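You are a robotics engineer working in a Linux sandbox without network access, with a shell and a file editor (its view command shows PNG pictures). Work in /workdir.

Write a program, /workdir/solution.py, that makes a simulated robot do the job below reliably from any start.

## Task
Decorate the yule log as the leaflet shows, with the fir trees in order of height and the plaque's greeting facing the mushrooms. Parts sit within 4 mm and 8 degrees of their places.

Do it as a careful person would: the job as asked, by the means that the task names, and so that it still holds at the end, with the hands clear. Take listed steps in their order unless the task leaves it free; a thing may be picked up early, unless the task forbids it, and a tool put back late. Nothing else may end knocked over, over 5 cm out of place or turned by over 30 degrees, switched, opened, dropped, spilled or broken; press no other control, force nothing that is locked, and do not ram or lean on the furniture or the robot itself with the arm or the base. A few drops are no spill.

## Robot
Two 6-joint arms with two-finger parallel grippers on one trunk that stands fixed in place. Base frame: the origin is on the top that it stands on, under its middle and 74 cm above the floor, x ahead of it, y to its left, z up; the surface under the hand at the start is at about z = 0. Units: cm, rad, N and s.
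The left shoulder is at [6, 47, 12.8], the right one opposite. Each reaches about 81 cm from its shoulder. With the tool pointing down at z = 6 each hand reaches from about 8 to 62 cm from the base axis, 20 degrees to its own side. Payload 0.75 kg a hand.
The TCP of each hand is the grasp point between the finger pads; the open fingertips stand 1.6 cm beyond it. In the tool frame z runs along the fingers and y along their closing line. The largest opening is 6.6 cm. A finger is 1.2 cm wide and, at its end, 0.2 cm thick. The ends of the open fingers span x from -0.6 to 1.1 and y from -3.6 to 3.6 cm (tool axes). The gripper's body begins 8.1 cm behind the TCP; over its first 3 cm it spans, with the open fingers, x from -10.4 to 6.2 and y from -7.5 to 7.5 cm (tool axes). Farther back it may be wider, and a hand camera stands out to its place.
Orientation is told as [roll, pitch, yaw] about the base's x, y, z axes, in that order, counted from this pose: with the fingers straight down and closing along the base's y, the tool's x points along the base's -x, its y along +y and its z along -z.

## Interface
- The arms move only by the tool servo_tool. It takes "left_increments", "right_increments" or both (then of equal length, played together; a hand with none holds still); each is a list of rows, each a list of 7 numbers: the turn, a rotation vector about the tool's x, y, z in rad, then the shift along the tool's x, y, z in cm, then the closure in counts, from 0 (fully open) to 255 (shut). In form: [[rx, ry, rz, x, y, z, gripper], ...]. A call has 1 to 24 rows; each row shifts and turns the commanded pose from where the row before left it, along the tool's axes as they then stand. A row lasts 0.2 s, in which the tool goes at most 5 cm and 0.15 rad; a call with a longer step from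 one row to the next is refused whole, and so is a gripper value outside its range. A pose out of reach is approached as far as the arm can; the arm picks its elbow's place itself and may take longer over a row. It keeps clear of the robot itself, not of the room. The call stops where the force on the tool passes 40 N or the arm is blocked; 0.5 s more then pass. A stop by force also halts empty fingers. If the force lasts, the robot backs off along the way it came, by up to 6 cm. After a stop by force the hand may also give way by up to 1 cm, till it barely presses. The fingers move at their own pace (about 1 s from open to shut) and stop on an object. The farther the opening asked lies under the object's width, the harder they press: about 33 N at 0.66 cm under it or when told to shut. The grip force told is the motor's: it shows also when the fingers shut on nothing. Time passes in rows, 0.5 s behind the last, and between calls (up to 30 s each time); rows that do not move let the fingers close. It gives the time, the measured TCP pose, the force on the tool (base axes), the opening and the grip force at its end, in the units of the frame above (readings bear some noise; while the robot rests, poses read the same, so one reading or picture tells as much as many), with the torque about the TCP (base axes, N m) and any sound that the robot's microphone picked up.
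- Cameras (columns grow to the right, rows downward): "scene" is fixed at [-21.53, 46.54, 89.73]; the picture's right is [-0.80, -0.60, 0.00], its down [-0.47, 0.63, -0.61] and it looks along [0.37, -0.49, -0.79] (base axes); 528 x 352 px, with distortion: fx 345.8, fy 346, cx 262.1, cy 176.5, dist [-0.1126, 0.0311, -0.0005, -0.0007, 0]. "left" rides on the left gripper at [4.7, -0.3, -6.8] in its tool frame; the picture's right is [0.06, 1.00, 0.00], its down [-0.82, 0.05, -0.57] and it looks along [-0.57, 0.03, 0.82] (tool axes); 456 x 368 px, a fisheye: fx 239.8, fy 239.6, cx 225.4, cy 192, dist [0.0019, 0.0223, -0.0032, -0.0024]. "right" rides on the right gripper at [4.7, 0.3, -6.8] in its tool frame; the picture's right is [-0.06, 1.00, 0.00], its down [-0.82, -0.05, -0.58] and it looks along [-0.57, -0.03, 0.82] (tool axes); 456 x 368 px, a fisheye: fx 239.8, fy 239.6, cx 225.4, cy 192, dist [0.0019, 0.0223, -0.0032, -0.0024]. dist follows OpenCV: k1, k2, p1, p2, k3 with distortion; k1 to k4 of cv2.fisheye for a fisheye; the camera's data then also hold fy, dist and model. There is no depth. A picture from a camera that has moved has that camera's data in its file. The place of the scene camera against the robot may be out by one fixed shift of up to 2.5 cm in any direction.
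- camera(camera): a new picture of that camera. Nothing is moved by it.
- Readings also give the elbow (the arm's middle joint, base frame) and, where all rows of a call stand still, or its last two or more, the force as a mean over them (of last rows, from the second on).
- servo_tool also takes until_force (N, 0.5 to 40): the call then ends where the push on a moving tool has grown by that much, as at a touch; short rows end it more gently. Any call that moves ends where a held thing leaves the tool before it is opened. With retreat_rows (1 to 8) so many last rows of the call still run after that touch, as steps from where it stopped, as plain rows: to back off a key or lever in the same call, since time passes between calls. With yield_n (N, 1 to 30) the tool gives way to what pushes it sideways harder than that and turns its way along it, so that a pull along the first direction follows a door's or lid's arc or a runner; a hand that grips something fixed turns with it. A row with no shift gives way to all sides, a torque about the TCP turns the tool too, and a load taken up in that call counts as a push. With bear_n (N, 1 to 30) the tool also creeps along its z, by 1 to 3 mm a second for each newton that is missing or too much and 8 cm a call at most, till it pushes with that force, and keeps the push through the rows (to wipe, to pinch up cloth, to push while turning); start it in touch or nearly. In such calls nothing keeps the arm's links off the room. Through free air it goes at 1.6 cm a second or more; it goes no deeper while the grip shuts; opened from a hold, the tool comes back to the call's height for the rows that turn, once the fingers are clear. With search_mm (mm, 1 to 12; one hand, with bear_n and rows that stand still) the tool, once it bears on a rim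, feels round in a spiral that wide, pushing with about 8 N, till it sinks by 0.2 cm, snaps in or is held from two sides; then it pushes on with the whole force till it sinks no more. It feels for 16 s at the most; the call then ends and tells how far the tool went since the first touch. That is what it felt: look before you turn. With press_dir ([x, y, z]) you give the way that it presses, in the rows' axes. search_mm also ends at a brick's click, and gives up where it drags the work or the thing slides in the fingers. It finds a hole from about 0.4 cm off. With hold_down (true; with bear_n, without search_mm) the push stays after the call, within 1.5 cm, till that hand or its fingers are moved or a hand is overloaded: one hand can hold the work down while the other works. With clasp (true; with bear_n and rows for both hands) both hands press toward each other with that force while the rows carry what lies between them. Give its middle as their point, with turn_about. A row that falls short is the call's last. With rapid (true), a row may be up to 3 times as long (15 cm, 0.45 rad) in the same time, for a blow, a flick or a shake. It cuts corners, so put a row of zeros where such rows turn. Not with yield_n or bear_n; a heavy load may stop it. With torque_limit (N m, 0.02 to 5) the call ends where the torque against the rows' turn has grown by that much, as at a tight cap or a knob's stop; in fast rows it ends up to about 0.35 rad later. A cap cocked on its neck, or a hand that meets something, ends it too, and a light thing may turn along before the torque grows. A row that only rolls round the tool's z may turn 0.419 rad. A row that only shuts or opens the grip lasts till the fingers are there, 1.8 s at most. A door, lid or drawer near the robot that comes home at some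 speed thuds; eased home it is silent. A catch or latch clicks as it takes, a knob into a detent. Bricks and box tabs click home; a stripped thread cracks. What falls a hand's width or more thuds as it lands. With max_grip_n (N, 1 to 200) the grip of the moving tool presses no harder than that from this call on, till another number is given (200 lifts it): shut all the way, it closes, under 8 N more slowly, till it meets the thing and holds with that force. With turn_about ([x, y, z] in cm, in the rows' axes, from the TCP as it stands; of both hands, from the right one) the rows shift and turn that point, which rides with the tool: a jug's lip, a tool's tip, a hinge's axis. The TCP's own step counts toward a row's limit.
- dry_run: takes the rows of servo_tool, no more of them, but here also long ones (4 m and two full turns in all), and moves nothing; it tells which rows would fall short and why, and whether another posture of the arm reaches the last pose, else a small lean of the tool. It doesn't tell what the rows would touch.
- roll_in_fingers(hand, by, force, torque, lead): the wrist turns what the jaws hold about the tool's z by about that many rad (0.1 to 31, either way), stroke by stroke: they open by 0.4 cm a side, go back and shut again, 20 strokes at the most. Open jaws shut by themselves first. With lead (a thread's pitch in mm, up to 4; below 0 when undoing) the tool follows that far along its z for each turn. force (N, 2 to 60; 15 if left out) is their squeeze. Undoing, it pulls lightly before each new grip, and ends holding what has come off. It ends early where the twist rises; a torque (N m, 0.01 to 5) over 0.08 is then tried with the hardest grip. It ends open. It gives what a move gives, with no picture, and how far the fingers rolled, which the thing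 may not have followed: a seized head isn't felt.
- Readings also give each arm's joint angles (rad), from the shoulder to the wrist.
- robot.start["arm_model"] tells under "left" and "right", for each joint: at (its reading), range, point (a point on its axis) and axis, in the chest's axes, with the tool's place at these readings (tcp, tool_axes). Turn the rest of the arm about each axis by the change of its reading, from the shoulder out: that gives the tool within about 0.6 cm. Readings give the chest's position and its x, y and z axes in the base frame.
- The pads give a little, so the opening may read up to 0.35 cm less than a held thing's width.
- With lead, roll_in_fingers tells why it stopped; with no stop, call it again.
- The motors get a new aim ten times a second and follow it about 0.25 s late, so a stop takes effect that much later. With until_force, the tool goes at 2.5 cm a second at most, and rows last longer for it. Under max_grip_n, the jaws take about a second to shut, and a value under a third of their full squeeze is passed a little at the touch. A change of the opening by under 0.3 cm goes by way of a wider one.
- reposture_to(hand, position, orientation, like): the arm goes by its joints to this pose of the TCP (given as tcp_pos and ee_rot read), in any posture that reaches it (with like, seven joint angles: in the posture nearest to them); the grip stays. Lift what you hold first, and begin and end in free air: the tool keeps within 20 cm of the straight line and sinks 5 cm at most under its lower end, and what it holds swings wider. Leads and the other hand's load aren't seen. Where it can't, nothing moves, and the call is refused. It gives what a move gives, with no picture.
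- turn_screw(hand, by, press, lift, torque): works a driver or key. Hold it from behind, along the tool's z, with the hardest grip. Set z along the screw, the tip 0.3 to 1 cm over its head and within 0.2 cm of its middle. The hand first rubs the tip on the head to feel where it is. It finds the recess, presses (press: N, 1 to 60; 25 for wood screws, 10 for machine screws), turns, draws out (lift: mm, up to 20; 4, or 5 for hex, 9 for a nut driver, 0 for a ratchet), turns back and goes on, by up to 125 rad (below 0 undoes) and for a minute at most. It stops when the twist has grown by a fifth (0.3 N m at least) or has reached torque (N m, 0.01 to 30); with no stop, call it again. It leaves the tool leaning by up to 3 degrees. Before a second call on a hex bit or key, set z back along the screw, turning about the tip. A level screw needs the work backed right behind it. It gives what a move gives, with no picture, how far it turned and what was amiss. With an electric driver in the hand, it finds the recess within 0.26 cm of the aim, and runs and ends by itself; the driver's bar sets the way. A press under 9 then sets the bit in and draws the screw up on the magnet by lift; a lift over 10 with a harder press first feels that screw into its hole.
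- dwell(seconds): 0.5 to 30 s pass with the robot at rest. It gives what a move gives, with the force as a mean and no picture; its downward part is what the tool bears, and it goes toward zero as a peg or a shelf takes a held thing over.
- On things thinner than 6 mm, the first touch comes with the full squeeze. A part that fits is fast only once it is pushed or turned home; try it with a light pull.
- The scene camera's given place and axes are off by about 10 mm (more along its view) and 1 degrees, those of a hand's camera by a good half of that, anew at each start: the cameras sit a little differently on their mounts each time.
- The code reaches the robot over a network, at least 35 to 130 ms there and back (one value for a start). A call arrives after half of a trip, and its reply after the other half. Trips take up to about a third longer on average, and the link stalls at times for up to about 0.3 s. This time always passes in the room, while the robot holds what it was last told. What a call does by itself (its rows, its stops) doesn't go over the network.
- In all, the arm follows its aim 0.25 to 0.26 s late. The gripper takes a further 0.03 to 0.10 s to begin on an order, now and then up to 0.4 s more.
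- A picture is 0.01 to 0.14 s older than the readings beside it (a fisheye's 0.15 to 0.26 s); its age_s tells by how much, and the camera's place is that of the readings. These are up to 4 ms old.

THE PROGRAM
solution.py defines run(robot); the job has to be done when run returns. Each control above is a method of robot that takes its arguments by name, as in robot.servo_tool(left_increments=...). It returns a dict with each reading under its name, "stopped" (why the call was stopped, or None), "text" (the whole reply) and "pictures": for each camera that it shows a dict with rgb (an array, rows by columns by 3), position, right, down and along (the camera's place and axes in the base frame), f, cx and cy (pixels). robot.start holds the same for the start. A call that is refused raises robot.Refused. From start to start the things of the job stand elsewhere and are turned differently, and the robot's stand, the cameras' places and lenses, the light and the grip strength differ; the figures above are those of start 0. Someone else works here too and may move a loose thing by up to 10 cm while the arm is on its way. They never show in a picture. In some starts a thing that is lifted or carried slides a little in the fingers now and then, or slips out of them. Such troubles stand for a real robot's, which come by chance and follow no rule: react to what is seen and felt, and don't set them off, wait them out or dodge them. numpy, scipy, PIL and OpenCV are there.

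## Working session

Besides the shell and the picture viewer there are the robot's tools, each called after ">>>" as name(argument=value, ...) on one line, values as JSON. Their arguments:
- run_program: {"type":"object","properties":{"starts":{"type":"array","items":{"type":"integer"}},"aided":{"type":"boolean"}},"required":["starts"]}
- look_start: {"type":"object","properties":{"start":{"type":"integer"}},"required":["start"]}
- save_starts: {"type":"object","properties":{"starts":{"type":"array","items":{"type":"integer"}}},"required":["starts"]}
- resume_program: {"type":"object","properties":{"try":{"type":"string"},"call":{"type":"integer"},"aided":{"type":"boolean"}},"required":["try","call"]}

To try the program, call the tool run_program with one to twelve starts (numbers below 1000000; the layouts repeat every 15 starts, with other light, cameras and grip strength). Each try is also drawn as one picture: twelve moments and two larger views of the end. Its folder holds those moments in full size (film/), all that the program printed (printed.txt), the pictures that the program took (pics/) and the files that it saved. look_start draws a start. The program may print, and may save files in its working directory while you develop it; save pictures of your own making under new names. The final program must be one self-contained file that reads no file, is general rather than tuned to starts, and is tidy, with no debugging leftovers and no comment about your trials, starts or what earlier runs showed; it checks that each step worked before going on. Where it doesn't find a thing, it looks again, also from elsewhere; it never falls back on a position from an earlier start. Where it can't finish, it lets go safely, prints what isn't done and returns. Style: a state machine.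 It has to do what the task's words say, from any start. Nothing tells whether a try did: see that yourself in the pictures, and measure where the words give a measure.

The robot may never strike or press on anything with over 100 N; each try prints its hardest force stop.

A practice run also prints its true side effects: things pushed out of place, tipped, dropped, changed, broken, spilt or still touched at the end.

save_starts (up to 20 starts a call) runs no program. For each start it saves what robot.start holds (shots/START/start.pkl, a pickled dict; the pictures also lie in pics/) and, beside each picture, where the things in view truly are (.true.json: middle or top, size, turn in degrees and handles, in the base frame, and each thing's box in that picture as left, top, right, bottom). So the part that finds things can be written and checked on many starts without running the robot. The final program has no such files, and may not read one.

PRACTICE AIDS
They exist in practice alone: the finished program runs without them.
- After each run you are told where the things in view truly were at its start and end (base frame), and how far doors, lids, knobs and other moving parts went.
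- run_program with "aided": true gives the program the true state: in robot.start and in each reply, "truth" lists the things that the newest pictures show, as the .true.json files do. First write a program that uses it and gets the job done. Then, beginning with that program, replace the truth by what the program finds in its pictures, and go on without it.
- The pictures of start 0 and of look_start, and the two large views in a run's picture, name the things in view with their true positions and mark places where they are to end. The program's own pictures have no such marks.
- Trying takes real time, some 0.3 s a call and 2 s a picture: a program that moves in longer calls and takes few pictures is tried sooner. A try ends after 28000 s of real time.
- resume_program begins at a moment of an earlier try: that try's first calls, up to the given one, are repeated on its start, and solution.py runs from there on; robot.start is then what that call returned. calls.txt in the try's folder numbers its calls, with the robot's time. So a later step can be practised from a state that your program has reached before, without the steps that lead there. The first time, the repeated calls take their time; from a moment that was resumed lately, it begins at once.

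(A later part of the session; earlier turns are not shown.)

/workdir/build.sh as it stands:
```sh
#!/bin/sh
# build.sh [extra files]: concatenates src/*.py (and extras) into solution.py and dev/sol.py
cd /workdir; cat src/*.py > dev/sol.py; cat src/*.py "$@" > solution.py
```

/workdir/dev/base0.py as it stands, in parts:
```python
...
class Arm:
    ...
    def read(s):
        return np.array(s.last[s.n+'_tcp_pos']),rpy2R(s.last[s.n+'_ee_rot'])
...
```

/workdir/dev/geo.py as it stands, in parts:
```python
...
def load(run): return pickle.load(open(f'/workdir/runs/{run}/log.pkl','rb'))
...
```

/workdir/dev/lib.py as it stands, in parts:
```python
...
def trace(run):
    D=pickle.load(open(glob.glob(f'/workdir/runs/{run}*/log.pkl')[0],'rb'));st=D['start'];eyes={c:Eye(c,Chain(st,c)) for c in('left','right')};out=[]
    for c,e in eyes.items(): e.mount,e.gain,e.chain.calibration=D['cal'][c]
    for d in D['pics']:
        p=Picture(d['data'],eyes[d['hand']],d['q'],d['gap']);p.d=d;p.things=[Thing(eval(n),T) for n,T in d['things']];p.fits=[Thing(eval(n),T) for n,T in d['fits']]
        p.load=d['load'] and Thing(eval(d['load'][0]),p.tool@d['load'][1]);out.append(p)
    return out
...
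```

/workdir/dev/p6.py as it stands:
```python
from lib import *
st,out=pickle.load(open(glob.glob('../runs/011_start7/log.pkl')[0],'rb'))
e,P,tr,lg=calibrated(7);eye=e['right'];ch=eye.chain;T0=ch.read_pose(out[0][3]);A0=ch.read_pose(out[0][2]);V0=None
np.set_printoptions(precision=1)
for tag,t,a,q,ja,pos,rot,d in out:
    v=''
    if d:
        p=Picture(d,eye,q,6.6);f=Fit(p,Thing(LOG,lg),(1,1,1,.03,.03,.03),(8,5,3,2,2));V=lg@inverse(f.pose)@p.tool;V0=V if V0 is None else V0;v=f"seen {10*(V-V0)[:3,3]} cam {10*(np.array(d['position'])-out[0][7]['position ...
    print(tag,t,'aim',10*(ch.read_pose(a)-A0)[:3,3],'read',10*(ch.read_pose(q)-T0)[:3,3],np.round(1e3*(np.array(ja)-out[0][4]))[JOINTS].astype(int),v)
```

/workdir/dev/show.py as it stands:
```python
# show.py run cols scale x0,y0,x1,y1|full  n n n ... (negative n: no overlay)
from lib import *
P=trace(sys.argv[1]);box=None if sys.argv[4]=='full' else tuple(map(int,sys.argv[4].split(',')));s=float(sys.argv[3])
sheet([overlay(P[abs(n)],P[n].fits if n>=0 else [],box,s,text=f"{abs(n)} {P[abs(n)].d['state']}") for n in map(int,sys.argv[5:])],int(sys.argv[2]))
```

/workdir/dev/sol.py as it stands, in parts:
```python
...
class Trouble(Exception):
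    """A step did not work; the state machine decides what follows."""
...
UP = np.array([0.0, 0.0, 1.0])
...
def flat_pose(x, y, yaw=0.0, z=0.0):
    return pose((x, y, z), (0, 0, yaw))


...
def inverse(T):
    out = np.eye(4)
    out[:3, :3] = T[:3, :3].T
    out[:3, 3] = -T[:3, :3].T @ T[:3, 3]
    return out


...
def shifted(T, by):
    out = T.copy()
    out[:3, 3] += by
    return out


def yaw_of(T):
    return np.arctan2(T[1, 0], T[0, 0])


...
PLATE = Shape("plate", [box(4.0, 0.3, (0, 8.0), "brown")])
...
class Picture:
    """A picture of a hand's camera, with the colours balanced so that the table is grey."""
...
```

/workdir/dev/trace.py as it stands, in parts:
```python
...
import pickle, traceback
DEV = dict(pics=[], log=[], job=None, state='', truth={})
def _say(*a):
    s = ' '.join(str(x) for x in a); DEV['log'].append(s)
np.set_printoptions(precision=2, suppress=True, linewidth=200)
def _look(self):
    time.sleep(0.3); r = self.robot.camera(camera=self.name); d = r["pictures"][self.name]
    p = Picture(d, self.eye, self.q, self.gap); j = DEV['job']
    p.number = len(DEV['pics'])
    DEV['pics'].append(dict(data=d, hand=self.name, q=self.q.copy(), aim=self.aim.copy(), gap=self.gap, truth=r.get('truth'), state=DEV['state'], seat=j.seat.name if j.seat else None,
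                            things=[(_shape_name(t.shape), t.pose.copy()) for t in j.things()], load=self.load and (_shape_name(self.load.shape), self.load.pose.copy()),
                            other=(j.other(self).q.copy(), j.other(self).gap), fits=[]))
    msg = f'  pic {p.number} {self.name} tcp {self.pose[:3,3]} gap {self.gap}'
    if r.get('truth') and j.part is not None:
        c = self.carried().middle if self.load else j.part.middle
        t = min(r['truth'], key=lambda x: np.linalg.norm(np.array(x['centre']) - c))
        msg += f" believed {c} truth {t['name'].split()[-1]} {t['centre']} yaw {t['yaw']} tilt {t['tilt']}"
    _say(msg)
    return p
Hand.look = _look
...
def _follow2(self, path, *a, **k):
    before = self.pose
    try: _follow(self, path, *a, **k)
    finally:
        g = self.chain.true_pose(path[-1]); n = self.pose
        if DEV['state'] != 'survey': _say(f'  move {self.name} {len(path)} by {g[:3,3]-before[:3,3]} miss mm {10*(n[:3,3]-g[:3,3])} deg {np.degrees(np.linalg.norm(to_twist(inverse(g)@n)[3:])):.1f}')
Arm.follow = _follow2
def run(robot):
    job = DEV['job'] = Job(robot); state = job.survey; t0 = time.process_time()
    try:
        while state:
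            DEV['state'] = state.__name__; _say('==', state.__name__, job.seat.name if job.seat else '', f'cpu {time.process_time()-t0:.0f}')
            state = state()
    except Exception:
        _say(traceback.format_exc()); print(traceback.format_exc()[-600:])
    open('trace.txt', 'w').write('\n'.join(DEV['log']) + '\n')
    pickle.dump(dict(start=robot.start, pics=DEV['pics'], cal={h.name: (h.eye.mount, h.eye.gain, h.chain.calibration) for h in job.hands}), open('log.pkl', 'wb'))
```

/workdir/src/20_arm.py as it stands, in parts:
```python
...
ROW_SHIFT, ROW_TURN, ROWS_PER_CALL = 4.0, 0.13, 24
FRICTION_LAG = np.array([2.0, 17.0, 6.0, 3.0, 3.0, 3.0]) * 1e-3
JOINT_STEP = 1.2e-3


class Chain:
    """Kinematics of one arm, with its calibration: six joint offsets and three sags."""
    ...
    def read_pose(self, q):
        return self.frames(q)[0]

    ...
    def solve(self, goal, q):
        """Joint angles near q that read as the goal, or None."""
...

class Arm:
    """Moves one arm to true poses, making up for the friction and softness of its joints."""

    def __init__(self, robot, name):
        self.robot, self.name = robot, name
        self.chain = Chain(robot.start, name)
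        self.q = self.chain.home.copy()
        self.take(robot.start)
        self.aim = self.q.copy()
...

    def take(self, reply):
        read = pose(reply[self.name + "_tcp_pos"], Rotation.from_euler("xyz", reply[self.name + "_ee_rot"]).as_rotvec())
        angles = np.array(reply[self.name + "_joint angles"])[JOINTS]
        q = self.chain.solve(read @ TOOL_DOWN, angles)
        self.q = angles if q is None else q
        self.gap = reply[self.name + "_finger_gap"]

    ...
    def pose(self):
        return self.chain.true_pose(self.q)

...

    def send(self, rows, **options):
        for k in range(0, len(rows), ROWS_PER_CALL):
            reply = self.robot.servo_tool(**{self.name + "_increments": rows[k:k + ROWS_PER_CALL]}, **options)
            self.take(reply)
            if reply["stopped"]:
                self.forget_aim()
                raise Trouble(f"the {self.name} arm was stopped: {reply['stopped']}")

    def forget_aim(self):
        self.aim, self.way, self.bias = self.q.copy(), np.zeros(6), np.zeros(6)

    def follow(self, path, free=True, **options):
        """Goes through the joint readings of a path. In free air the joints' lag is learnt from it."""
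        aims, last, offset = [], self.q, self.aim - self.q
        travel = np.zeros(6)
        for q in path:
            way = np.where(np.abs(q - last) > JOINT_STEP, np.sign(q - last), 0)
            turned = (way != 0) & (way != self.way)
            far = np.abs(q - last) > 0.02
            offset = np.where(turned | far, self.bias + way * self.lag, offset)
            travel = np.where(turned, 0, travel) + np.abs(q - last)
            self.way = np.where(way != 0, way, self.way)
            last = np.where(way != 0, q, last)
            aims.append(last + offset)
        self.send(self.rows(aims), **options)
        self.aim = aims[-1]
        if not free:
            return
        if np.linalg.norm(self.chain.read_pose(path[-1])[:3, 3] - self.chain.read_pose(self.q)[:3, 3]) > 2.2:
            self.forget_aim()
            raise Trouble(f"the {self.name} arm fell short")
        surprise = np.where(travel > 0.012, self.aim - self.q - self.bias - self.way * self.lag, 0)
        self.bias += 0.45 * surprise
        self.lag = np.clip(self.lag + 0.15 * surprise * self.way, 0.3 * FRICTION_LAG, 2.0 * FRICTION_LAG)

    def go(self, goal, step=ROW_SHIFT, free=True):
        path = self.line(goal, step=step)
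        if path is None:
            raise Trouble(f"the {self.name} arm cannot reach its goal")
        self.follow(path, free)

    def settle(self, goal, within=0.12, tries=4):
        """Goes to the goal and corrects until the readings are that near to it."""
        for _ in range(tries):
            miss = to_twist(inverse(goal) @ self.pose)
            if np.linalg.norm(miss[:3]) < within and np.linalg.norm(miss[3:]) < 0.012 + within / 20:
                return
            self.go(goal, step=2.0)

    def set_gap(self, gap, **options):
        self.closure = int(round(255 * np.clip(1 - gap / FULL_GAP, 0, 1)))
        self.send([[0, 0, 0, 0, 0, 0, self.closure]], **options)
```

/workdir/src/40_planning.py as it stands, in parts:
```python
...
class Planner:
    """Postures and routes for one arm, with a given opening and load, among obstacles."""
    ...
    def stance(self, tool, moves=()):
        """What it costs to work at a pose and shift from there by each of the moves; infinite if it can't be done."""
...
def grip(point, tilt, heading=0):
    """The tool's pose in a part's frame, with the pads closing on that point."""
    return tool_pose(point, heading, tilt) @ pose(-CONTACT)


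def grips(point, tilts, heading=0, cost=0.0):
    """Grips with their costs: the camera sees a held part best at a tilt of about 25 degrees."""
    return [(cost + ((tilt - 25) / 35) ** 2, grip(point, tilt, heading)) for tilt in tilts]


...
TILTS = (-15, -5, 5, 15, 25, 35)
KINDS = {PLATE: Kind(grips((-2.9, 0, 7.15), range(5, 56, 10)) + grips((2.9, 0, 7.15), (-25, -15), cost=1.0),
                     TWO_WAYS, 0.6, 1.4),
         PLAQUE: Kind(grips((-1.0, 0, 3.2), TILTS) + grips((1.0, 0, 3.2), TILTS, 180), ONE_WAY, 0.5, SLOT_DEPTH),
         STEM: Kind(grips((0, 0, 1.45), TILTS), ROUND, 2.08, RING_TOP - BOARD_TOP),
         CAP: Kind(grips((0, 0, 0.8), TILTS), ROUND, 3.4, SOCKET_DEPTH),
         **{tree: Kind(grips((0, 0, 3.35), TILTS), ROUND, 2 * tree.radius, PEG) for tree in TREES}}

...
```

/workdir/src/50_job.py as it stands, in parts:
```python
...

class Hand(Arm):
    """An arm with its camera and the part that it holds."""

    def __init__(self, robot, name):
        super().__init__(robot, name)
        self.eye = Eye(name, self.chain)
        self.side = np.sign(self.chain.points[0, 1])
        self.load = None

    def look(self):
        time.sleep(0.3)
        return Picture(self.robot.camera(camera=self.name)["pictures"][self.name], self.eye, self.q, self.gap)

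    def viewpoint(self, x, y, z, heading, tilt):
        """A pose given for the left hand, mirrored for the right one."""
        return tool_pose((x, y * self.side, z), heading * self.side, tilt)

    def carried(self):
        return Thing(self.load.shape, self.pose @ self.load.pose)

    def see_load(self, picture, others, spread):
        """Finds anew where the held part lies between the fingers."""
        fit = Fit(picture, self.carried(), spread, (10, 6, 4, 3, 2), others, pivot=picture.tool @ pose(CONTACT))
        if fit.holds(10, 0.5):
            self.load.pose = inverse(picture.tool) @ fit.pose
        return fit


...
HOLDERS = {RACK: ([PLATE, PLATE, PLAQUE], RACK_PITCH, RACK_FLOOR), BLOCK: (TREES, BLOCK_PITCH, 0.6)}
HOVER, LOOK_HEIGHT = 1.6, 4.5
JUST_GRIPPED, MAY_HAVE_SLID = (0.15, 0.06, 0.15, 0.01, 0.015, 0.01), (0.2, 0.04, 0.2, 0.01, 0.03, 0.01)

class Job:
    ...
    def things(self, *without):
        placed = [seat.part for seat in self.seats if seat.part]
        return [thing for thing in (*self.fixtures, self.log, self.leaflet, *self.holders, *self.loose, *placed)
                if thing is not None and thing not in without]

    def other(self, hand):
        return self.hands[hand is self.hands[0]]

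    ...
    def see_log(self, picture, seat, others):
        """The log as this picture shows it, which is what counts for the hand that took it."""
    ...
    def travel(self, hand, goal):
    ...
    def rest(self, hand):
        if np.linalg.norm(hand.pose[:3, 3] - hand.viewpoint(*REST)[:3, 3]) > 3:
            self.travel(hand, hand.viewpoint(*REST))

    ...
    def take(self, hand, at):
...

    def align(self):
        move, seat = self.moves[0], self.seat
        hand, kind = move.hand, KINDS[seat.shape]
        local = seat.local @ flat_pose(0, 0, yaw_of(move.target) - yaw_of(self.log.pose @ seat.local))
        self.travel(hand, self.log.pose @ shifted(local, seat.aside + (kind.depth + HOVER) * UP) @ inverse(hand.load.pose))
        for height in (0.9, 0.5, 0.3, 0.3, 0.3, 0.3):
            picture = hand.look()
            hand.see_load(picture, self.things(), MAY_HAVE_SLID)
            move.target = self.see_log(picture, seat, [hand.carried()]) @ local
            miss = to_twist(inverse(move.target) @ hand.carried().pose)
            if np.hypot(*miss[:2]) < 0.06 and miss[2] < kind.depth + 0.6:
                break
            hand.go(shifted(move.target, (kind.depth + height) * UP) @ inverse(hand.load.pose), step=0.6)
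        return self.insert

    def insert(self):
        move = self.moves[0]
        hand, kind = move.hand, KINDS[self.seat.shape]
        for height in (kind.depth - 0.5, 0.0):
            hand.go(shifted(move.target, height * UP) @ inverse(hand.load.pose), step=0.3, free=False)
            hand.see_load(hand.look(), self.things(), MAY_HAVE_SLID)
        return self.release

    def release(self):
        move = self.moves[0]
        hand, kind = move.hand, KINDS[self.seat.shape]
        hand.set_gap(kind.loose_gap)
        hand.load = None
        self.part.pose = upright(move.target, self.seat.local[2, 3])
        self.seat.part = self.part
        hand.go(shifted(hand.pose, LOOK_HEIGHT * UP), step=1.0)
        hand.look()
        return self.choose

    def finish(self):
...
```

>>> run_program(starts=[7], aided=true)

```text
start 7: the program ran to its end; ended at 112 s after 107 calls; force stops 0; side effects: none; picture: runs/011_start7/film.png
truly, at the start (base frame, cm): chocolate end plate middle [17.7, 37.2, 4.6], turned -93.0 degrees; chocolate end plate middle [17.4, 31.7, 4.6], turned -93.0 degrees; greeting plaque middle [17.1, 26.2, 2.7], turned -3.0 degrees; tall fir tree middle [20.2, -31.2, 4.8], turned 104.0 degrees; medium fir tree middle [21.8, -37.6, 4.3], turned 104.0 degrees; small fir tree middle [18.6, -24.8, 3.9], turned 104.0 degrees; mushroom stem middle [-0.5, 20.9, 1.7], turned 126.0 degrees; mushroom cap middle [4.1, -17.2, 0.9], turned 68.0 degrees; mushroom stem middle [9.0, 27.8, 1.7], turned 121.0 degrees; mushroom cap middle [10.9, -32.7, 0.9], turned 52.0 degrees; mushroom stem middle [9.1, 21.5, 1.7], turned 118.0 degrees; mushroom cap middle [2.4, -34.3, 0.9], turned 88.0 degrees; yule log leaflet middle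 [36.2, -8.0, 14.5], turned -88.0 degrees; yule log middle [16.5, -2.2, 3.8], turned -90.0 degrees; tree block middle [20.2, -31.2, 1.5], turned -76.0 degrees; chocolate rack middle [17.4, 31.7, 0.9], turned -93.0 degrees
truly, at the end (base frame, cm): chocolate end plate middle [17.7, 37.2, 4.6], turned -93.0 degrees; chocolate end plate middle [17.4, 31.7, 4.6], turned -93.0 degrees; greeting plaque middle [17.1, 26.2, 2.7], turned -3.0 degrees; tall fir tree middle [20.2, -31.2, 4.8], turned 104.0 degrees; medium fir tree middle [21.8, -37.6, 4.3], turned 104.0 degrees; small fir tree middle [18.6, -24.8, 3.9], turned 104.0 degrees; mushroom stem middle [-0.5, 20.9, 1.7], turned 126.0 degrees; mushroom cap middle [4.1, -17.2, 0.9], turned 68.0 degrees; mushroom stem middle [9.0, 27.8, 1.7], turned 121.0 degrees; mushroom cap middle [10.9, -32.7, 0.9], turned 52.0 degrees; mushroom stem middle [9.1, 21.5, 1.7], turned 118.0 degrees; mushroom cap middle [2.4, -34.3, 0.9], turned 88.0 degrees; yule log middle [16.5, -2.2, 3.8], turned -90.0 degrees; yule log leaflet middle [36.2, -8.0, 14.5], turned -88.0 degrees; chocolate rack middle [17.4, 31.7, 0.9], turned -93.0 degrees; tree block middle [20.2, -31.2, 1.5], turned -76.0 degrees
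```

```bash
cd /workdir/dev && python p6.py
```

```text
dwell 13.8 aim [0. 0. 0.] read [0. 0. 0.] [0 0 0 0 0 0] seen [0. 0. 0.] cam [0. 0. 0.]
dwell 15.8 aim [0. 0. 0.] read [-0.1  0.3  0.1] [ 0  0 -1  0  0  0] seen [-0.1  0.3  0.2] cam [-0.1  0.3  0. ]
dwell 17.8 aim [0. 0. 0.] read [0.1 0.7 0.1] [ 2  1 -1  0  0  2] seen [-0.1  0.6  0.1] cam [-0.2  0.5  0.1]
dwell 20.0 aim [0. 0. 0.] read [-0.   1.   0.1] [ 2  1 -3  2  0  2] seen [-0.4  0.8  0.2] cam [-0.3  0.6  0.1]
dwell 22.0 aim [0. 0. 0.] read [-0.1  1.2 -0. ] [ 2  1 -3  2  0  2] seen [-0.4  1.1  0.1] cam [-0.3  0.7  0. ]
dwell 24.0 aim [0. 0. 0.] read [-0.4  1.3  0. ] [ 2  3 -3  2  0  2] seen [-0.5  1.2 -0. ] cam [-0.4  0.9 -0.1]
zero 25.2 aim [0. 0. 0.] read [-0.4  1.4 -0.1] [ 2  3 -5  2  0  2] seen [-0.6  1.2 -0. ] cam [-0.4  0.9 -0.1]
zero 26.5 aim [0. 0. 0.] read [-0.5  1.5 -0.1] [ 2  3 -5  2  0  2] seen [-0.6  1.4 -0.1] cam [-0.5  1.  -0.2]
zero 27.7 aim [0. 0. 0.] read [-0.5  1.6 -0.2] [ 2  3 -5  2  0  2] seen [-0.7  1.4 -0.2] cam [-0.5  1.1 -0.3]
zero 28.9 aim [0. 0. 0.] read [-0.6  1.6 -0.3] [ 2  3 -5  2  0  2] seen [-0.7  1.5 -0.3] cam [-0.6  1.1 -0.4]
zero 30.2 aim [0. 0. 0.] read [-0.6  1.7 -0.4] [ 2  3 -5  2  0  2] seen [-0.6  1.6 -0.4] cam [-0.5  1.4 -0.5]
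zero 31.4 aim [0. 0. 0.] read [-0.6  1.7 -0.5] [ 2  5 -5  2  0  2] seen [-0.7  1.5 -0.6] cam [-0.5  1.4 -0.6]
zero 32.6 aim [0. 0. 0.] read [-0.6  1.6 -0.9] [ 2  5 -5  2  0  2] seen [-0.7  1.5 -0.7] cam [-0.5  1.5 -0.6]
zero 33.9 aim [0. 0. 0.] read [-0.6  1.7 -1. ] [ 2  5 -5  2  0  2] seen [-0.8  1.5 -0.7] cam [-0.6  1.5 -0.7]
dwell 44.9 aim [0. 0. 0.] read [-1.1  2.3 -3.3] [ 4  7  0  2 -9  2] seen [-1.1  1.9 -3.5] cam [-0.9  1.7 -3.4]
dwell 55.9 aim [0. 0. 0.] read [-1.6  1.9 -4.3] [  4   7   4   2 -11   2] seen [-1.6  1.6 -4.4] cam [-1.3  1.5 -4.3]
dwell 66.9 aim [0. 0. 0.] read [-1.7  2.  -4.6] [  4   7   6   2 -12   2] seen [-1.6  1.8 -4.6] cam [-1.5  1.5 -4.5]
down 68.1 aim [-0. -0. -1.] read [-1.7  2.  -4.6] [  4   7   6   2 -12   2] 
down 68.9 aim [-0. -0. -2.] read [-1.7  2.4 -4.8] [  4   7   7   2 -16   4] 
down 69.8 aim [-0. -0. -3.] read [-1.7  2.6 -5.5] [  4   7   9   2 -19   4] 
down 70.6 aim [-0. -0. -4.] read [-1.7  2.8 -5.7] [  4   7  11   2 -21   5] 
down 71.4 aim [-0. -0. -5.] read [-1.6  2.9 -6.6] [  4   7  13   2 -25   5] 
down 72.2 aim [-0.  -0.1 -6. ] read [-1.8  2.5 -7.8] [  4   7  16   2 -28   5] 
down 73.0 aim [-0.  -0.1 -7. ] read [-1.7  2.5 -8.8] [  4   7  20   2 -32   5] 
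down 73.8 aim [-0.  -0.1 -8. ] read [-1.8  2.6 -9.4] [  4   7  21   0 -33   7] 
down 74.6 aim [-0.  -0.1 -9. ] read [-1.8  2.6 -9.8] [  5   7  23   0 -35   7] 
down 75.4 aim [ -0.   -0.1 -10. ] read [ -1.9   2.4 -10.5] [  5   7  27   0 -40   7] 
down 76.3 aim [ -0.   -0.2 -11. ] read [ -2.    2.6 -11.7] [  5   7  30   0 -44   7] 
down 77.1 aim [ -0.1  -0.2 -12. ] read [ -2.    2.5 -13.2] [  5   7  34   0 -47   7] 
down 77.9 aim [ -0.1  -0.2 -13. ] read [ -1.8   2.4 -14. ] [  5   7  37   0 -51   7] seen [ -1.9   2.2 -14. ] cam [ -1.7   1.6 -14.5]
down 79.1 aim [ -0.1  -0.3 -14. ] read [ -2.    2.4 -15. ] [  5   7  41   0 -54   7] seen [ -2.    2.2 -15. ] cam [ -2.    1.5 -15.5]
down 80.4 aim [ -0.1  -0.3 -15. ] read [ -2.3   2.3 -16. ] [  5   7  44   0 -58   7] seen [ -2.1   1.9 -16.2] cam [ -2.    1.4 -16.3]
down 81.6 aim [ -0.1  -0.4 -16. ] read [ -2.1   1.9 -17.5] [  5   7  48   0 -61   9] seen [ -2.2   1.6 -17.5] cam [ -2.1   1.2 -17.8]
down 82.8 aim [ -0.1  -0.4 -17. ] read [ -2.1   2.1 -17.7] [  5   7  48   0 -63  11] seen [ -2.1   1.8 -17.8] cam [ -2.2   1.4 -18.1]
down 84.0 aim [ -0.1  -0.5 -18. ] read [ -2.5   1.7 -19.5] [  5   7  55   0 -68  11] seen [ -2.3   1.5 -19.8] cam [ -2.1   1.  -20. ]
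down 85.3 aim [ -0.1  -0.5 -18.9] read [ -2.5   1.8 -19.8] [  5   8  55   0 -70  11] seen [ -2.3   1.6 -20.1] cam [ -2.1   1.  -20.3]
down 86.6 aim [ -0.2  -0.6 -19.9] read [ -2.6   1.7 -21.1] [  5   8  58   0 -73  11] seen [ -2.3   1.2 -21.4] cam [ -2.5   0.8 -21.6]
down 87.8 aim [ -0.2  -0.6 -20.9] read [ -2.6   1.9 -21.3] [  5   8  60   0 -75  12] seen [ -2.3   1.5 -21.6] cam [ -2.5   1.  -21.8]
down 89.0 aim [ -0.2  -0.7 -21.9] read [ -2.5   2.4 -21.4] [  5   8  60   0 -79  12] seen [ -2.1   2.2 -21.8] cam [ -2.1   1.5 -22.2]
down 90.3 aim [ -0.2  -0.7 -22.9] read [ -2.3   2.2 -22.6] [  5   8  63   0 -84  12] seen [ -2.2   2.  -23. ] cam [ -2.1   1.2 -23.6]
down 91.5 aim [ -0.2  -0.8 -23.9] read [ -2.6   2.2 -23.4] [  5   8  67   0 -86  12] seen [ -2.4   1.8 -23.8] cam [ -2.2   1.1 -24.3]
zero 92.8 aim [ -0.2  -0.8 -23.9] read [ -2.5   1.9 -24. ] [  5   8  69   0 -86  12] seen [ -2.3   1.7 -24.3] cam [ -2.3   1.  -24.6]
zero 94.0 aim [ -0.2  -0.8 -23.9] read [ -2.6   1.8 -24.3] [  5   8  69   0 -87  12] seen [ -2.4   1.6 -24.6] cam [ -2.3   0.7 -25. ]
zero 95.2 aim [ -0.2  -0.8 -23.9] read [ -2.6   1.5 -24.7] [  5  10  69   0 -87  12] seen [ -2.3   1.5 -25. ] cam [ -2.3   0.7 -25.3]
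zero 96.4 aim [ -0.2  -0.8 -23.9] read [ -2.6   1.4 -24.9] [  5  10  70   0 -87  12] seen [ -2.4   1.5 -25.2] cam [ -2.3   0.6 -25.5]
waist 97.7 aim [ -0.7  -0.7 -23.9] read [ -2.6   1.3 -25.2] [  5  10  70  -2 -87  12] seen [ -2.4   1.4 -25.5] cam [ -2.2   0.7 -25.6]
waist 98.9 aim [ -1.2  -0.6 -23.9] read [ -2.6   1.6 -25.6] [  5  10  70  -2 -87  12] seen [ -2.4   1.4 -25.6] cam [ -2.3   0.8 -25.8]
waist 100.1 aim [ -1.8  -0.5 -23.9] read [ -3.4   1.8 -25.4] [  7  10  70  -2 -87  16] seen [ -3.1   1.6 -25.8] cam [ -3.2   1.  -26.1]
waist 101.3 aim [ -2.3  -0.3 -23.9] read [ -3.5   1.8 -25.6] [  7  10  70  -2 -87  16] seen [ -3.2   1.6 -26. ] cam [ -3.3   0.9 -26.3]
waist 102.6 aim [ -2.8  -0.2 -23.9] read [ -3.6   1.8 -25.8] [  7  10  70  -2 -87  16] seen [ -3.3   1.5 -26.1] cam [ -3.4   0.9 -26.5]
waist 103.8 aim [ -3.3  -0.1 -23.9] read [ -4.1   1.7 -26.1] [  9  10  70  -2 -87  18] seen [ -4.    1.6 -26.3] cam [ -4.    1.2 -26.5]
waist 105.0 aim [ -3.8   0.  -23.9] read [ -4.6   1.8 -26.2] [  9  10  70   0 -89  12] seen [ -4.5   1.7 -26.3] cam [ -4.1   1.2 -26.5]
waist 106.2 aim [ -4.3   0.1 -23.9] read [ -4.8   2.3 -26. ] [  9  12  70   0 -87  12] seen [ -4.5   1.9 -26.2] cam [ -4.1   1.3 -26.4]
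waist 107.5 aim [ -4.8   0.2 -23.9] read [ -4.9   2.3 -26.1] [  9  12  70   0 -87  12] seen [ -4.6   2.  -26.4] cam [ -4.2   1.3 -26.5]
waist 108.7 aim [ -5.3   0.4 -23.9] read [ -5.6   2.5 -26.2] [ 11  12  70   2 -89  12] seen [ -5.5   2.2 -26.5] cam [ -4.9   1.6 -26.4]
waist 109.9 aim [ -5.9   0.5 -23.9] read [ -5.7   2.6 -26.2] [ 11  12  70   2 -89  12] seen [ -5.5   2.3 -26.5] cam [ -5.    1.6 -26.5]
waist 111.2 aim [ -6.4   0.6 -23.9] read [ -6.4   2.8 -26.3] [ 12  12  70   2 -89  12] seen [ -6.1   2.5 -26.4] cam [ -5.4   1.8 -26.4]
```

```bash
cd /workdir/dev
python show.py 009_start7 3 2.4 135,40,325,270 38 39 40 -40 41 44
```

```text
(no output)
```

View /workdir/view/a.png

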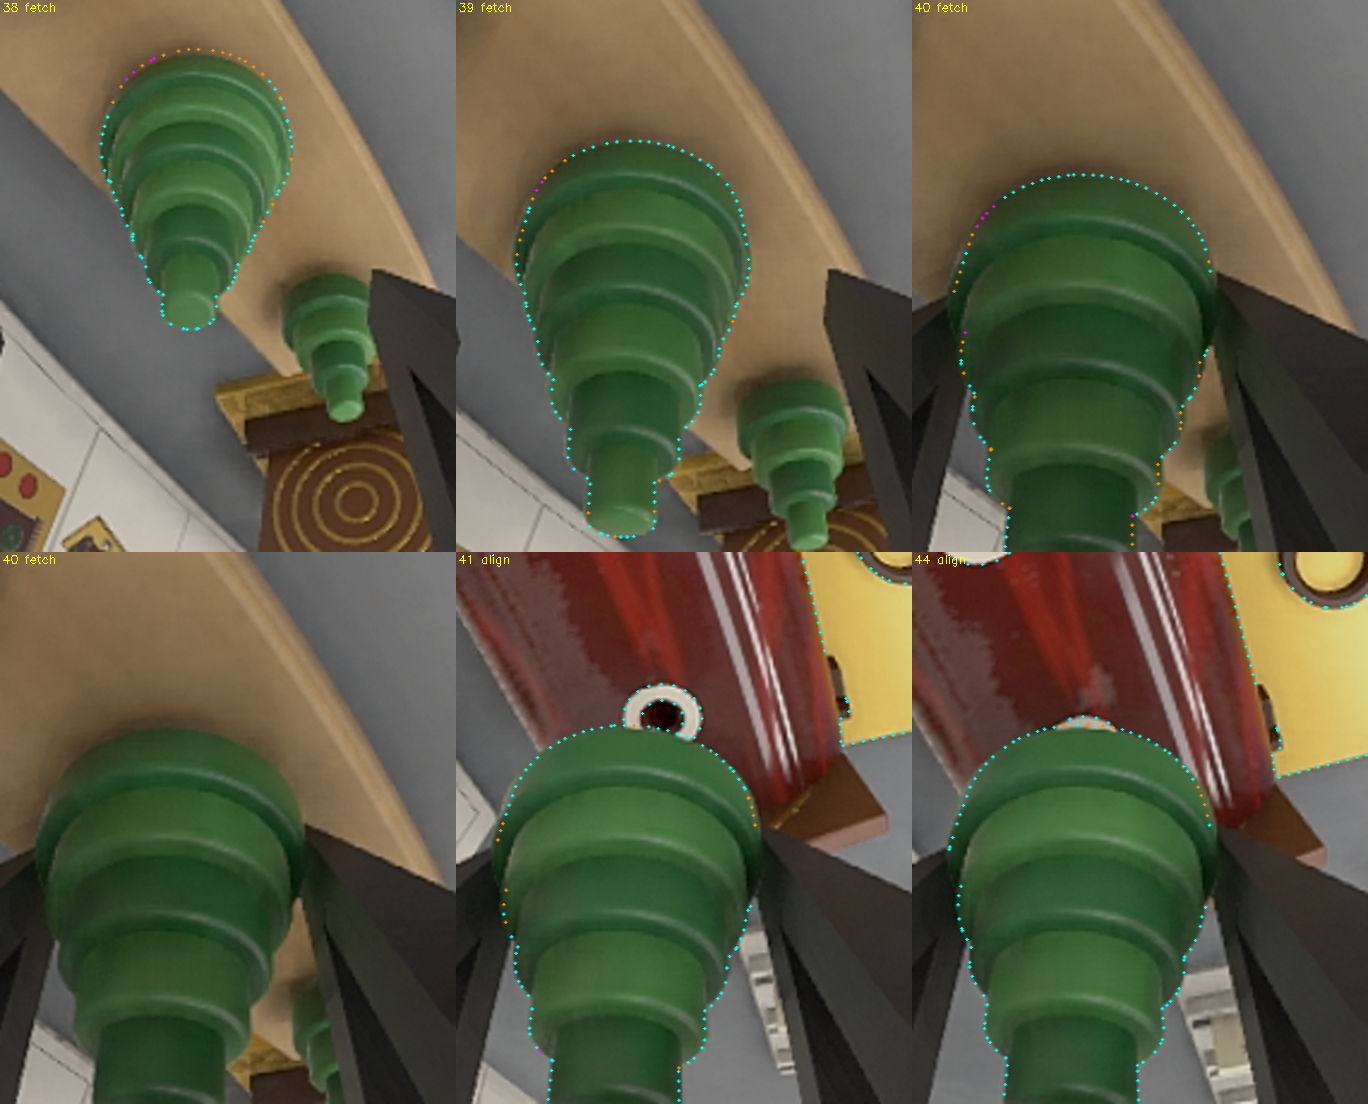

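```bash
cd /workdir && python - <<'E'
p='src/20_arm.py';s=open(p).read()
s=s.replace("""FRICTION_LAG = np.array([2.0, 17.0, 6.0, 3.0, 3.0, 3.0]) * 1e-3
JOINT_STEP = 1.2e-3
""","""JOINT_STEP = 0.6e-3
""")
a=s.index("class Arm:");b=s.index("    def take(self, reply):")
s=s[:a]+'''class Friction:
    """By how much each joint's aim must lead it: a bias, and a lag in the way that it moves. A Kalman filter."""

    LAG = np.array([2.2, 17.0, 4.5, 2.5, 2.5, 2.5]) * 1e-3
    SPREAD = np.array([(1.5, 6, 4, 2, 3, 2), (0.7, 4, 1.5, 1, 1, 1)]).T * 1e-3
    DRIFT = np.array([(0.5, 4, 3, 2, 2, 1), (0.2, 2, 1, 0.3, 0.3, 0.3)]).T * 1e-3
    NOISE = np.array([0.8, 2.0, 1.4, 1.2, 1.2, 1.2]) * 1e-3

    def __init__(self):
        self.state = np.c_[np.zeros(6), self.LAG]
        self.doubt = np.square(self.SPREAD)[:, None] * np.eye(2)

    def lead(self, way):
        return self.state[:, 0] + way * self.state[:, 1]

    def learn(self, way, lead, travel):
        self.doubt += travel * np.square(self.DRIFT)[:, None] * np.eye(2)
        surprise = np.clip(lead - self.lead(way), -self.LAG - 4e-3, self.LAG + 4e-3)
        for joint in np.flatnonzero(way):
            shows = np.array([1, way[joint]])
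            gain = self.doubt[joint] @ shows / (shows @ self.doubt[joint] @ shows + self.NOISE[joint] ** 2)
            self.state[joint] += gain * surprise[joint]
            self.doubt[joint] -= np.outer(gain, shows @ self.doubt[joint])
        self.state[:, 1] = np.clip(self.state[:, 1], 0.2 * self.LAG, 2.5 * self.LAG)


class Arm:
    """Moves one arm to true poses, making up for the friction and softness of its joints."""

    def __init__(self, robot, name):
        self.robot, self.name = robot, name
        self.chain, self.friction = Chain(robot.start, name), Friction()
        self.q = self.chain.home.copy()
        self.take(robot.start)
        self.aim = self.q.copy()
        self.closure = 0

'''+s[b:]
a=s.index("    def forget_aim(self):");b=s.index("    def go(self")
s=s[:a]+'''    def follow(self, path, free=True):
        """Goes through the joint readings of a path. In free air the joints' friction is learnt from it.

        The aims first take up the friction, and let go of it at the end, so that the arm does not creep on.
        """
        ways, way, last, start = [], np.zeros(6), self.q, self.q
        for q in path:
            moves = np.abs(q - last) > JOINT_STEP
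            way, last = np.where(moves, np.sign(q - last), way), np.where(moves, q, last)
            ways.append(way)
        aims = [q + self.friction.lead(way) for q, way in zip(path, ways)]
        self.send([start + self.friction.lead(0.7 * ways[0]), *aims, aims[-1], aims[-1], aims[-1],
                   path[-1] + self.friction.lead(0)])
        if not free:
            return
        if np.linalg.norm(self.chain.read_pose(path[-1])[:3, 3] - self.chain.read_pose(self.q)[:3, 3]) > 2.2:
            self.aim = self.q.copy()
            raise Trouble(f"the {self.name} arm fell short")
        self.friction.learn(way, aims[-1] - self.q, np.abs(self.q - start).max())

'''+s[b:]
a=s.index("    def send(self");b=s.index("    def follow(self")
s=s[:a]+'''    def send(self, aims, **options):
        rows = self.rows(aims)
        for k in range(0, len(rows), ROWS_PER_CALL):
            reply = self.robot.servo_tool(**{self.name + "_increments": rows[k:k + ROWS_PER_CALL]}, **options)
            self.take(reply)
            if reply["stopped"]:
                self.aim = self.q.copy()
                raise Trouble(f"the {self.name} arm was stopped: {reply['stopped']}")
        self.aim = aims[-1]

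'''+s[b:]
s=s.replace("self.send([[0, 0, 0, 0, 0, 0, self.closure]], **options)","self.send([self.aim], **options)")
s=s.replace("""            if np.linalg.norm(miss[:3]) < within and""","""            if np.linalg.norm(miss[:3]) < within and""")
open(p,'w').write(s)

p='src/40_planning.py';s=open(p).read()
s=s.replace('''def grips(point, tilts, heading=0, cost=0.0):
    """Grips with their costs: the camera sees a held part best at a tilt of about 25 degrees."""
    return [(cost + ((tilt - 25) / 35) ** 2,''','''def grips(point, tilts, heading=0, cost=0.0, best=25):
    """Grips with their costs; best is the tilt at which the camera has the best view of the held part."""
    return [(cost + ((tilt - best) / 35) ** 2,''')
s=s.replace("grips((0, 0, 3.35), TILTS)","grips((0, 0, 3.4), (5, 15, 25, 33, 40), best=45)")
open(p,'w').write(s)

p='src/50_job.py';s=open(p).read()
s=s.replace('''        self.load = None

    def look(self):
        time.sleep(0.3)
        return Picture(self.robot.camera(camera=self.name)["pictures"][self.name], self.eye, self.q, self.gap)
''','''        self.load = None
        self.tool_from_camera = inverse(camera_pose(robot.start["pictures"][name])) @ self.chain.read_pose(self.q)

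    def look(self):
        data = self.robot.camera(camera=self.name)["pictures"][self.name]
        q = self.chain.solve(camera_pose(data) @ self.tool_from_camera, self.q)
        self.q = self.q if q is None else q
        return Picture(data, self.eye, self.q, self.gap)
''')
s=s.replace('''class Hand(Arm):''','''def camera_pose(data):
    axes = np.transpose([data["right"], data["down"], data["along"]])
    return pose(data["position"], Rotation.from_matrix(axes).as_rotvec())


class Hand(Arm):''')
a=s.index("    def align(self):");b=s.index("    def release(self):")
s=s[:a]+'''    def align(self):
        move, seat = self.moves[0], self.seat
        hand, kind = move.hand, KINDS[seat.shape]
        self.local = seat.local @ flat_pose(0, 0, yaw_of(move.target) - yaw_of(self.log.pose @ seat.local))
        self.travel(hand, self.log.pose @ shifted(self.local, seat.aside + (kind.depth + HOVER) * UP) @ inverse(hand.load.pose))
        self.aim_at_seat(hand)
        hand.go(hand.putting(move.target, kind.depth + 0.9), step=0.6)
        self.nudges = list(NUDGES)
        return self.insert

    def aim_at_seat(self, hand):
        picture = hand.look()
        hand.see_load(picture, self.things(), MAY_HAVE_SLID)
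        self.moves[0].target = self.see_log(picture, self.seat, [hand.carried()]) @ self.local

    def insert(self):
        move = self.moves[0]
        hand, kind = move.hand, KINDS[self.seat.shape]
        hand.go(hand.putting(move.target, kind.depth + 0.55), step=0.4)
        self.aim_at_seat(hand)
        target = shifted(move.target, hand.pose[:3, :3] @ self.nudges.pop(0) * (1, 1, 0))
        for _ in range(6):
            miss = hand.carried().pose[:3, 3] - target[:3, 3]
            if np.hypot(*miss[:2]) < 0.045 and miss[2] < kind.depth + 0.33:
                break
            hand.go(hand.putting(target, kind.depth + max(0.2, miss[2] - kind.depth - 0.2)))
        if hand.lower(target, kind.depth) < 0.3:
            return self.release
        hand.look()
        if not self.nudges:
            raise Trouble("the part does not go in")
        return self.insert

'''+s[b:]
s=s.replace('''    def see_load(self''','''    def putting(self, target, height):
        """The tool's pose that has the held part that high over the target."""
        return shifted(target, height * UP) @ inverse(self.load.pose)

    def lower(self, target, start):
        """Lowers the held part in small steps until it is home or held up, and tells how high it then is."""
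        for height in np.r_[start - 0.15, np.arange(start - 0.4, -0.3, -0.3)]:
            self.go(self.putting(target, height), step=0.3, free=False)
            reached = self.carried().pose[2, 3] - target[2, 3]
            if reached > height + 0.38 or reached < 0.05:
                break
        return reached

    def see_load(self''')
s=s.replace("HOVER, LOOK_HEIGHT","NUDGES = [(0, 0, 0), (0, 0, 0), (0.1, 0, 0), (-0.1, 0, 0), (0, 0.08, 0), (0, -0.08, 0), (0.2, 0, 0), (-0.2, 0, 0)]\nHOVER, LOOK_HEIGHT")
s=s.replace("(0.2, 0.04, 0.2, 0.01, 0.03, 0.01)","(0.02, 0.03, 0.02, 0.005, 0.001, 0.005)")
open(p,'w').write(s)

p='dev/trace.py';s=open(p).read()
a=s.index("def _look");b=s.index("    p.number")
s=s[:a]+'''class _Spy:
    def __init__(self, robot): self.r = robot; self.last = None
    def __getattr__(self, k): return getattr(self.r, k)
    def camera(self, **k): self.last = self.r.camera(**k); return self.last
    def servo_tool(self, **k):
        r = self.r.servo_tool(**k); DEV['time'] = r['time']
        odd = [l for l in r['text'].split('\\n') if any(w in l.lower() for w in ('sound', 'heard', 'thud', 'click', 'short', 'left the'))]
        if r['stopped'] or odd: _say('  !!', r['stopped'], odd[:2])
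        return r
_look0 = Hand.look
def _look(self):
    p = _look0(self); r = self.robot.last; d = r["pictures"][self.name]; j = DEV['job']
'''+s[b:]
s=s.replace("job = DEV['job'] = Job(robot)","job = DEV['job'] = Job(_Spy(robot))").replace("job=None,","job=None, moves=[], time=0,")
s=s.replace("    before = self.pose\n","    before = self.pose; q0 = self.q.copy(); st = self.friction.state.copy()\n").replace("        if DEV['state'] != 'survey': _say(f'  move","        DEV['moves'].append((self.name, q0, np.array(path), self.q.copy(), st, k.get('free', a[0] if a else True), bool(self.load), DEV['state']))\n        if DEV['state'] != 'survey': _say(f'  move")
s=s.replace("pics=DEV['pics'],","pics=DEV['pics'], moves=DEV['moves'],").replace("f'cpu {time.process_time()-t0:.0f}'","f'cpu {time.process_time()-t0:.0f} t', DEV['time']").replace("[-600:]","[-200:]")
s=s.replace("    _say(msg)\n","    if DEV['state'] != 'survey': _say(msg)\n")
open(p,'w').write(s)
E
cat > dev/views.py <<'E'
_fetch = Job.fetch
def fetch(self):
    m, part = self.moves[0], self.part; h = m.hand
    if part.shape is not PLATE and part.shape not in DEV.setdefault('viewed', []):
        DEV['viewed'].append(part.shape); self.rest(self.other(h)); h.set_gap(6.6); DEV['state'] = 'views'
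        for tilt, up in ((-20, 3), (10, 2), (35, 3), (50, 2), (65, 3)):
            P = Planner(h.chain, self.things(), 6.6)
            c, T = min(((P.stance(T), T) for T in (grip(part.pose[:3, 3] + (0, 0, part.shape.height + up), tilt, hd) for hd in range(0, 360, 20))), key=lambda x: x[0])
            if c < 3:
                try: self.travel(h, T); h.look()
                except Trouble: pass
        DEV['state'] = 'fetch'
    return _fetch(self)
Job.fetch = fetch
E
./build.sh dev/trace.py dev/views.py
```

```text
(no output)
```

>>> run_program(starts=[7,5], aided=true)

```text
start 7: the program ran to its end; ended at 569 s after 295 calls; force stops 0; side effects: yl tree0 is still touched; picture: runs/012_start7/film.png
truly, at the start (base frame, cm): chocolate end plate middle [17.7, 37.2, 4.6], turned -93.0 degrees; chocolate end plate middle [17.4, 31.7, 4.6], turned -93.0 degrees; greeting plaque middle [17.1, 26.2, 2.7], turned -3.0 degrees; tall fir tree middle [20.2, -31.2, 4.8], turned 104.0 degrees; medium fir tree middle [21.8, -37.6, 4.3], turned 104.0 degrees; small fir tree middle [18.6, -24.8, 3.9], turned 104.0 degrees; mushroom stem middle [-0.5, 20.9, 1.7], turned 126.0 degrees; mushroom cap middle [4.1, -17.2, 0.9], turned 68.0 degrees; mushroom stem middle [9.0, 27.8, 1.7], turned 121.0 degrees; mushroom cap middle [10.9, -32.7, 0.9], turned 52.0 degrees; mushroom stem middle [9.1, 21.5, 1.7], turned 118.0 degrees; mushroom cap middle [2.4, -34.3, 0.9], turned 88.0 degrees; yule log leaflet middle [36.2, -8.0, 14.5], turned -88.0 degrees; yule log middle [16.5, -2.2, 3.8], turned -90.0 degrees; tree block middle [20.2, -31.2, 1.5], turned -76.0 degrees; chocolate rack middle [17.4, 31.7, 0.9], turned -93.0 degrees
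truly, at the end (base frame, cm): chocolate end plate middle [19.5, 10.5, 5.4], turned 90.0 degrees; chocolate end plate middle [19.0, -15.2, 4.8], turned -90.0 degrees; greeting plaque middle [17.1, 26.2, 2.7], turned -3.0 degrees; tall fir tree middle [19.0, 6.8, 11.7], turned -91.0 degrees; small fir tree middle [18.6, -24.8, 3.9], turned 104.0 degrees; mushroom stem middle [-0.5, 20.9, 1.7], turned 126.0 degrees; mushroom cap middle [4.1, -17.2, 0.9], turned 68.0 degrees; mushroom stem middle [9.0, 27.8, 1.7], turned 121.0 degrees; mushroom cap middle [10.9, -32.7, 0.9], turned 52.0 degrees; mushroom stem middle [9.1, 21.5, 1.7], turned 118.0 degrees; mushroom cap middle [2.4, -34.3, 0.9], turned 88.0 degrees; yule log middle [16.5, -2.3, 3.8], turned -90.0 degrees; yule log leaflet middle [36.2, -8.0, 14.5], turned -88.0 degrees; chocolate rack middle [17.4, 31.7, 0.9], turned -93.0 degrees; tree block middle [20.2, -31.2, 1.5], turned -76.0 degrees
 last):
  File "solution.py", line 1509, in run
    state = state()
  File "solution.py", line 1428, in insert
    raise Trouble("the part does not go in")
<run_path>.Trouble: the part does not go in

start 5: the program ran to its end; ended at 313 s after 172 calls; force stops 0; side effects: yl end1 is still touched; picture: runs/012_start5/film.png
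truly, at the start (base frame, cm): chocolate end plate middle [16.5, 32.6, 4.6], turned -79.0 degrees; chocolate end plate middle [17.6, 27.2, 4.6], turned -79.0 degrees; greeting plaque middle [18.6, 21.8, 2.7], turned 11.0 degrees; tall fir tree middle [25.0, -34.8, 4.8], turned 68.0 degrees; medium fir tree middle [22.6, -40.9, 4.3], turned 68.0 degrees; small fir tree middle [27.5, -28.7, 3.9], turned 68.0 degrees; mushroom stem middle [2.0, 29.9, 1.7], turned 93.0 degrees; mushroom cap middle [14.7, -22.5, 0.9], turned 128.0 degrees; mushroom stem middle [2.8, 25.3, 1.7], turned 99.0 degrees; mushroom cap middle [7.0, -32.2, 0.9], turned 87.0 degrees; mushroom stem middle [4.0, 17.6, 1.7], turned 94.0 degrees; mushroom cap middle [14.2, -35.0, 0.9], turned 99.0 degrees; yule log leaflet middle [34.6, -1.6, 14.5], turned -89.0 degrees; yule log middle [16.5, -2.2, 3.8], turned -90.0 degrees; tree block middle [25.0, -34.8, 1.5], turned -112.0 degrees; chocolate rack middle [17.6, 27.2, 0.9], turned -79.0 degrees
truly, at the end (base frame, cm): chocolate end plate middle [19.2, -15.1, 4.8], turned -90.0 degrees; chocolate end plate middle [18.9, 10.5, 5.6], turned -90.0 degrees; greeting plaque middle [18.6, 21.8, 2.7], turned 11.0 degrees; tall fir tree middle [25.0, -34.8, 4.8], turned 68.0 degrees; medium fir tree middle [22.6, -40.9, 4.3], turned 68.0 degrees; small fir tree middle [27.5, -28.7, 3.9], turned 68.0 degrees; mushroom stem middle [2.0, 29.9, 1.7], turned 93.0 degrees; mushroom cap middle [14.7, -22.5, 0.9], turned 128.0 degrees; mushroom stem middle [2.8, 25.3, 1.7], turned 99.0 degrees; mushroom cap middle [7.0, -32.2, 0.9], turned 87.0 degrees; mushroom stem middle [4.0, 17.6, 1.7], turned 94.0 degrees; mushroom cap middle [14.2, -35.0, 0.9],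 turned 99.0 degrees; yule log middle [16.5, -2.3, 3.8], turned -90.0 degrees; chocolate rack middle [17.6, 27.2, 0.9], turned -79.0 degrees; yule log leaflet middle [34.6, -1.6, 14.5], turned -89.0 degrees; tree block middle [25.0, -34.8, 1.5], turned -112.0 degrees
 last):
  File "solution.py", line 1509, in run
    state = state()
  File "solution.py", line 1428, in insert
    raise Trouble("the part does not go in")
<run_path>.Trouble: the part does not go in
```

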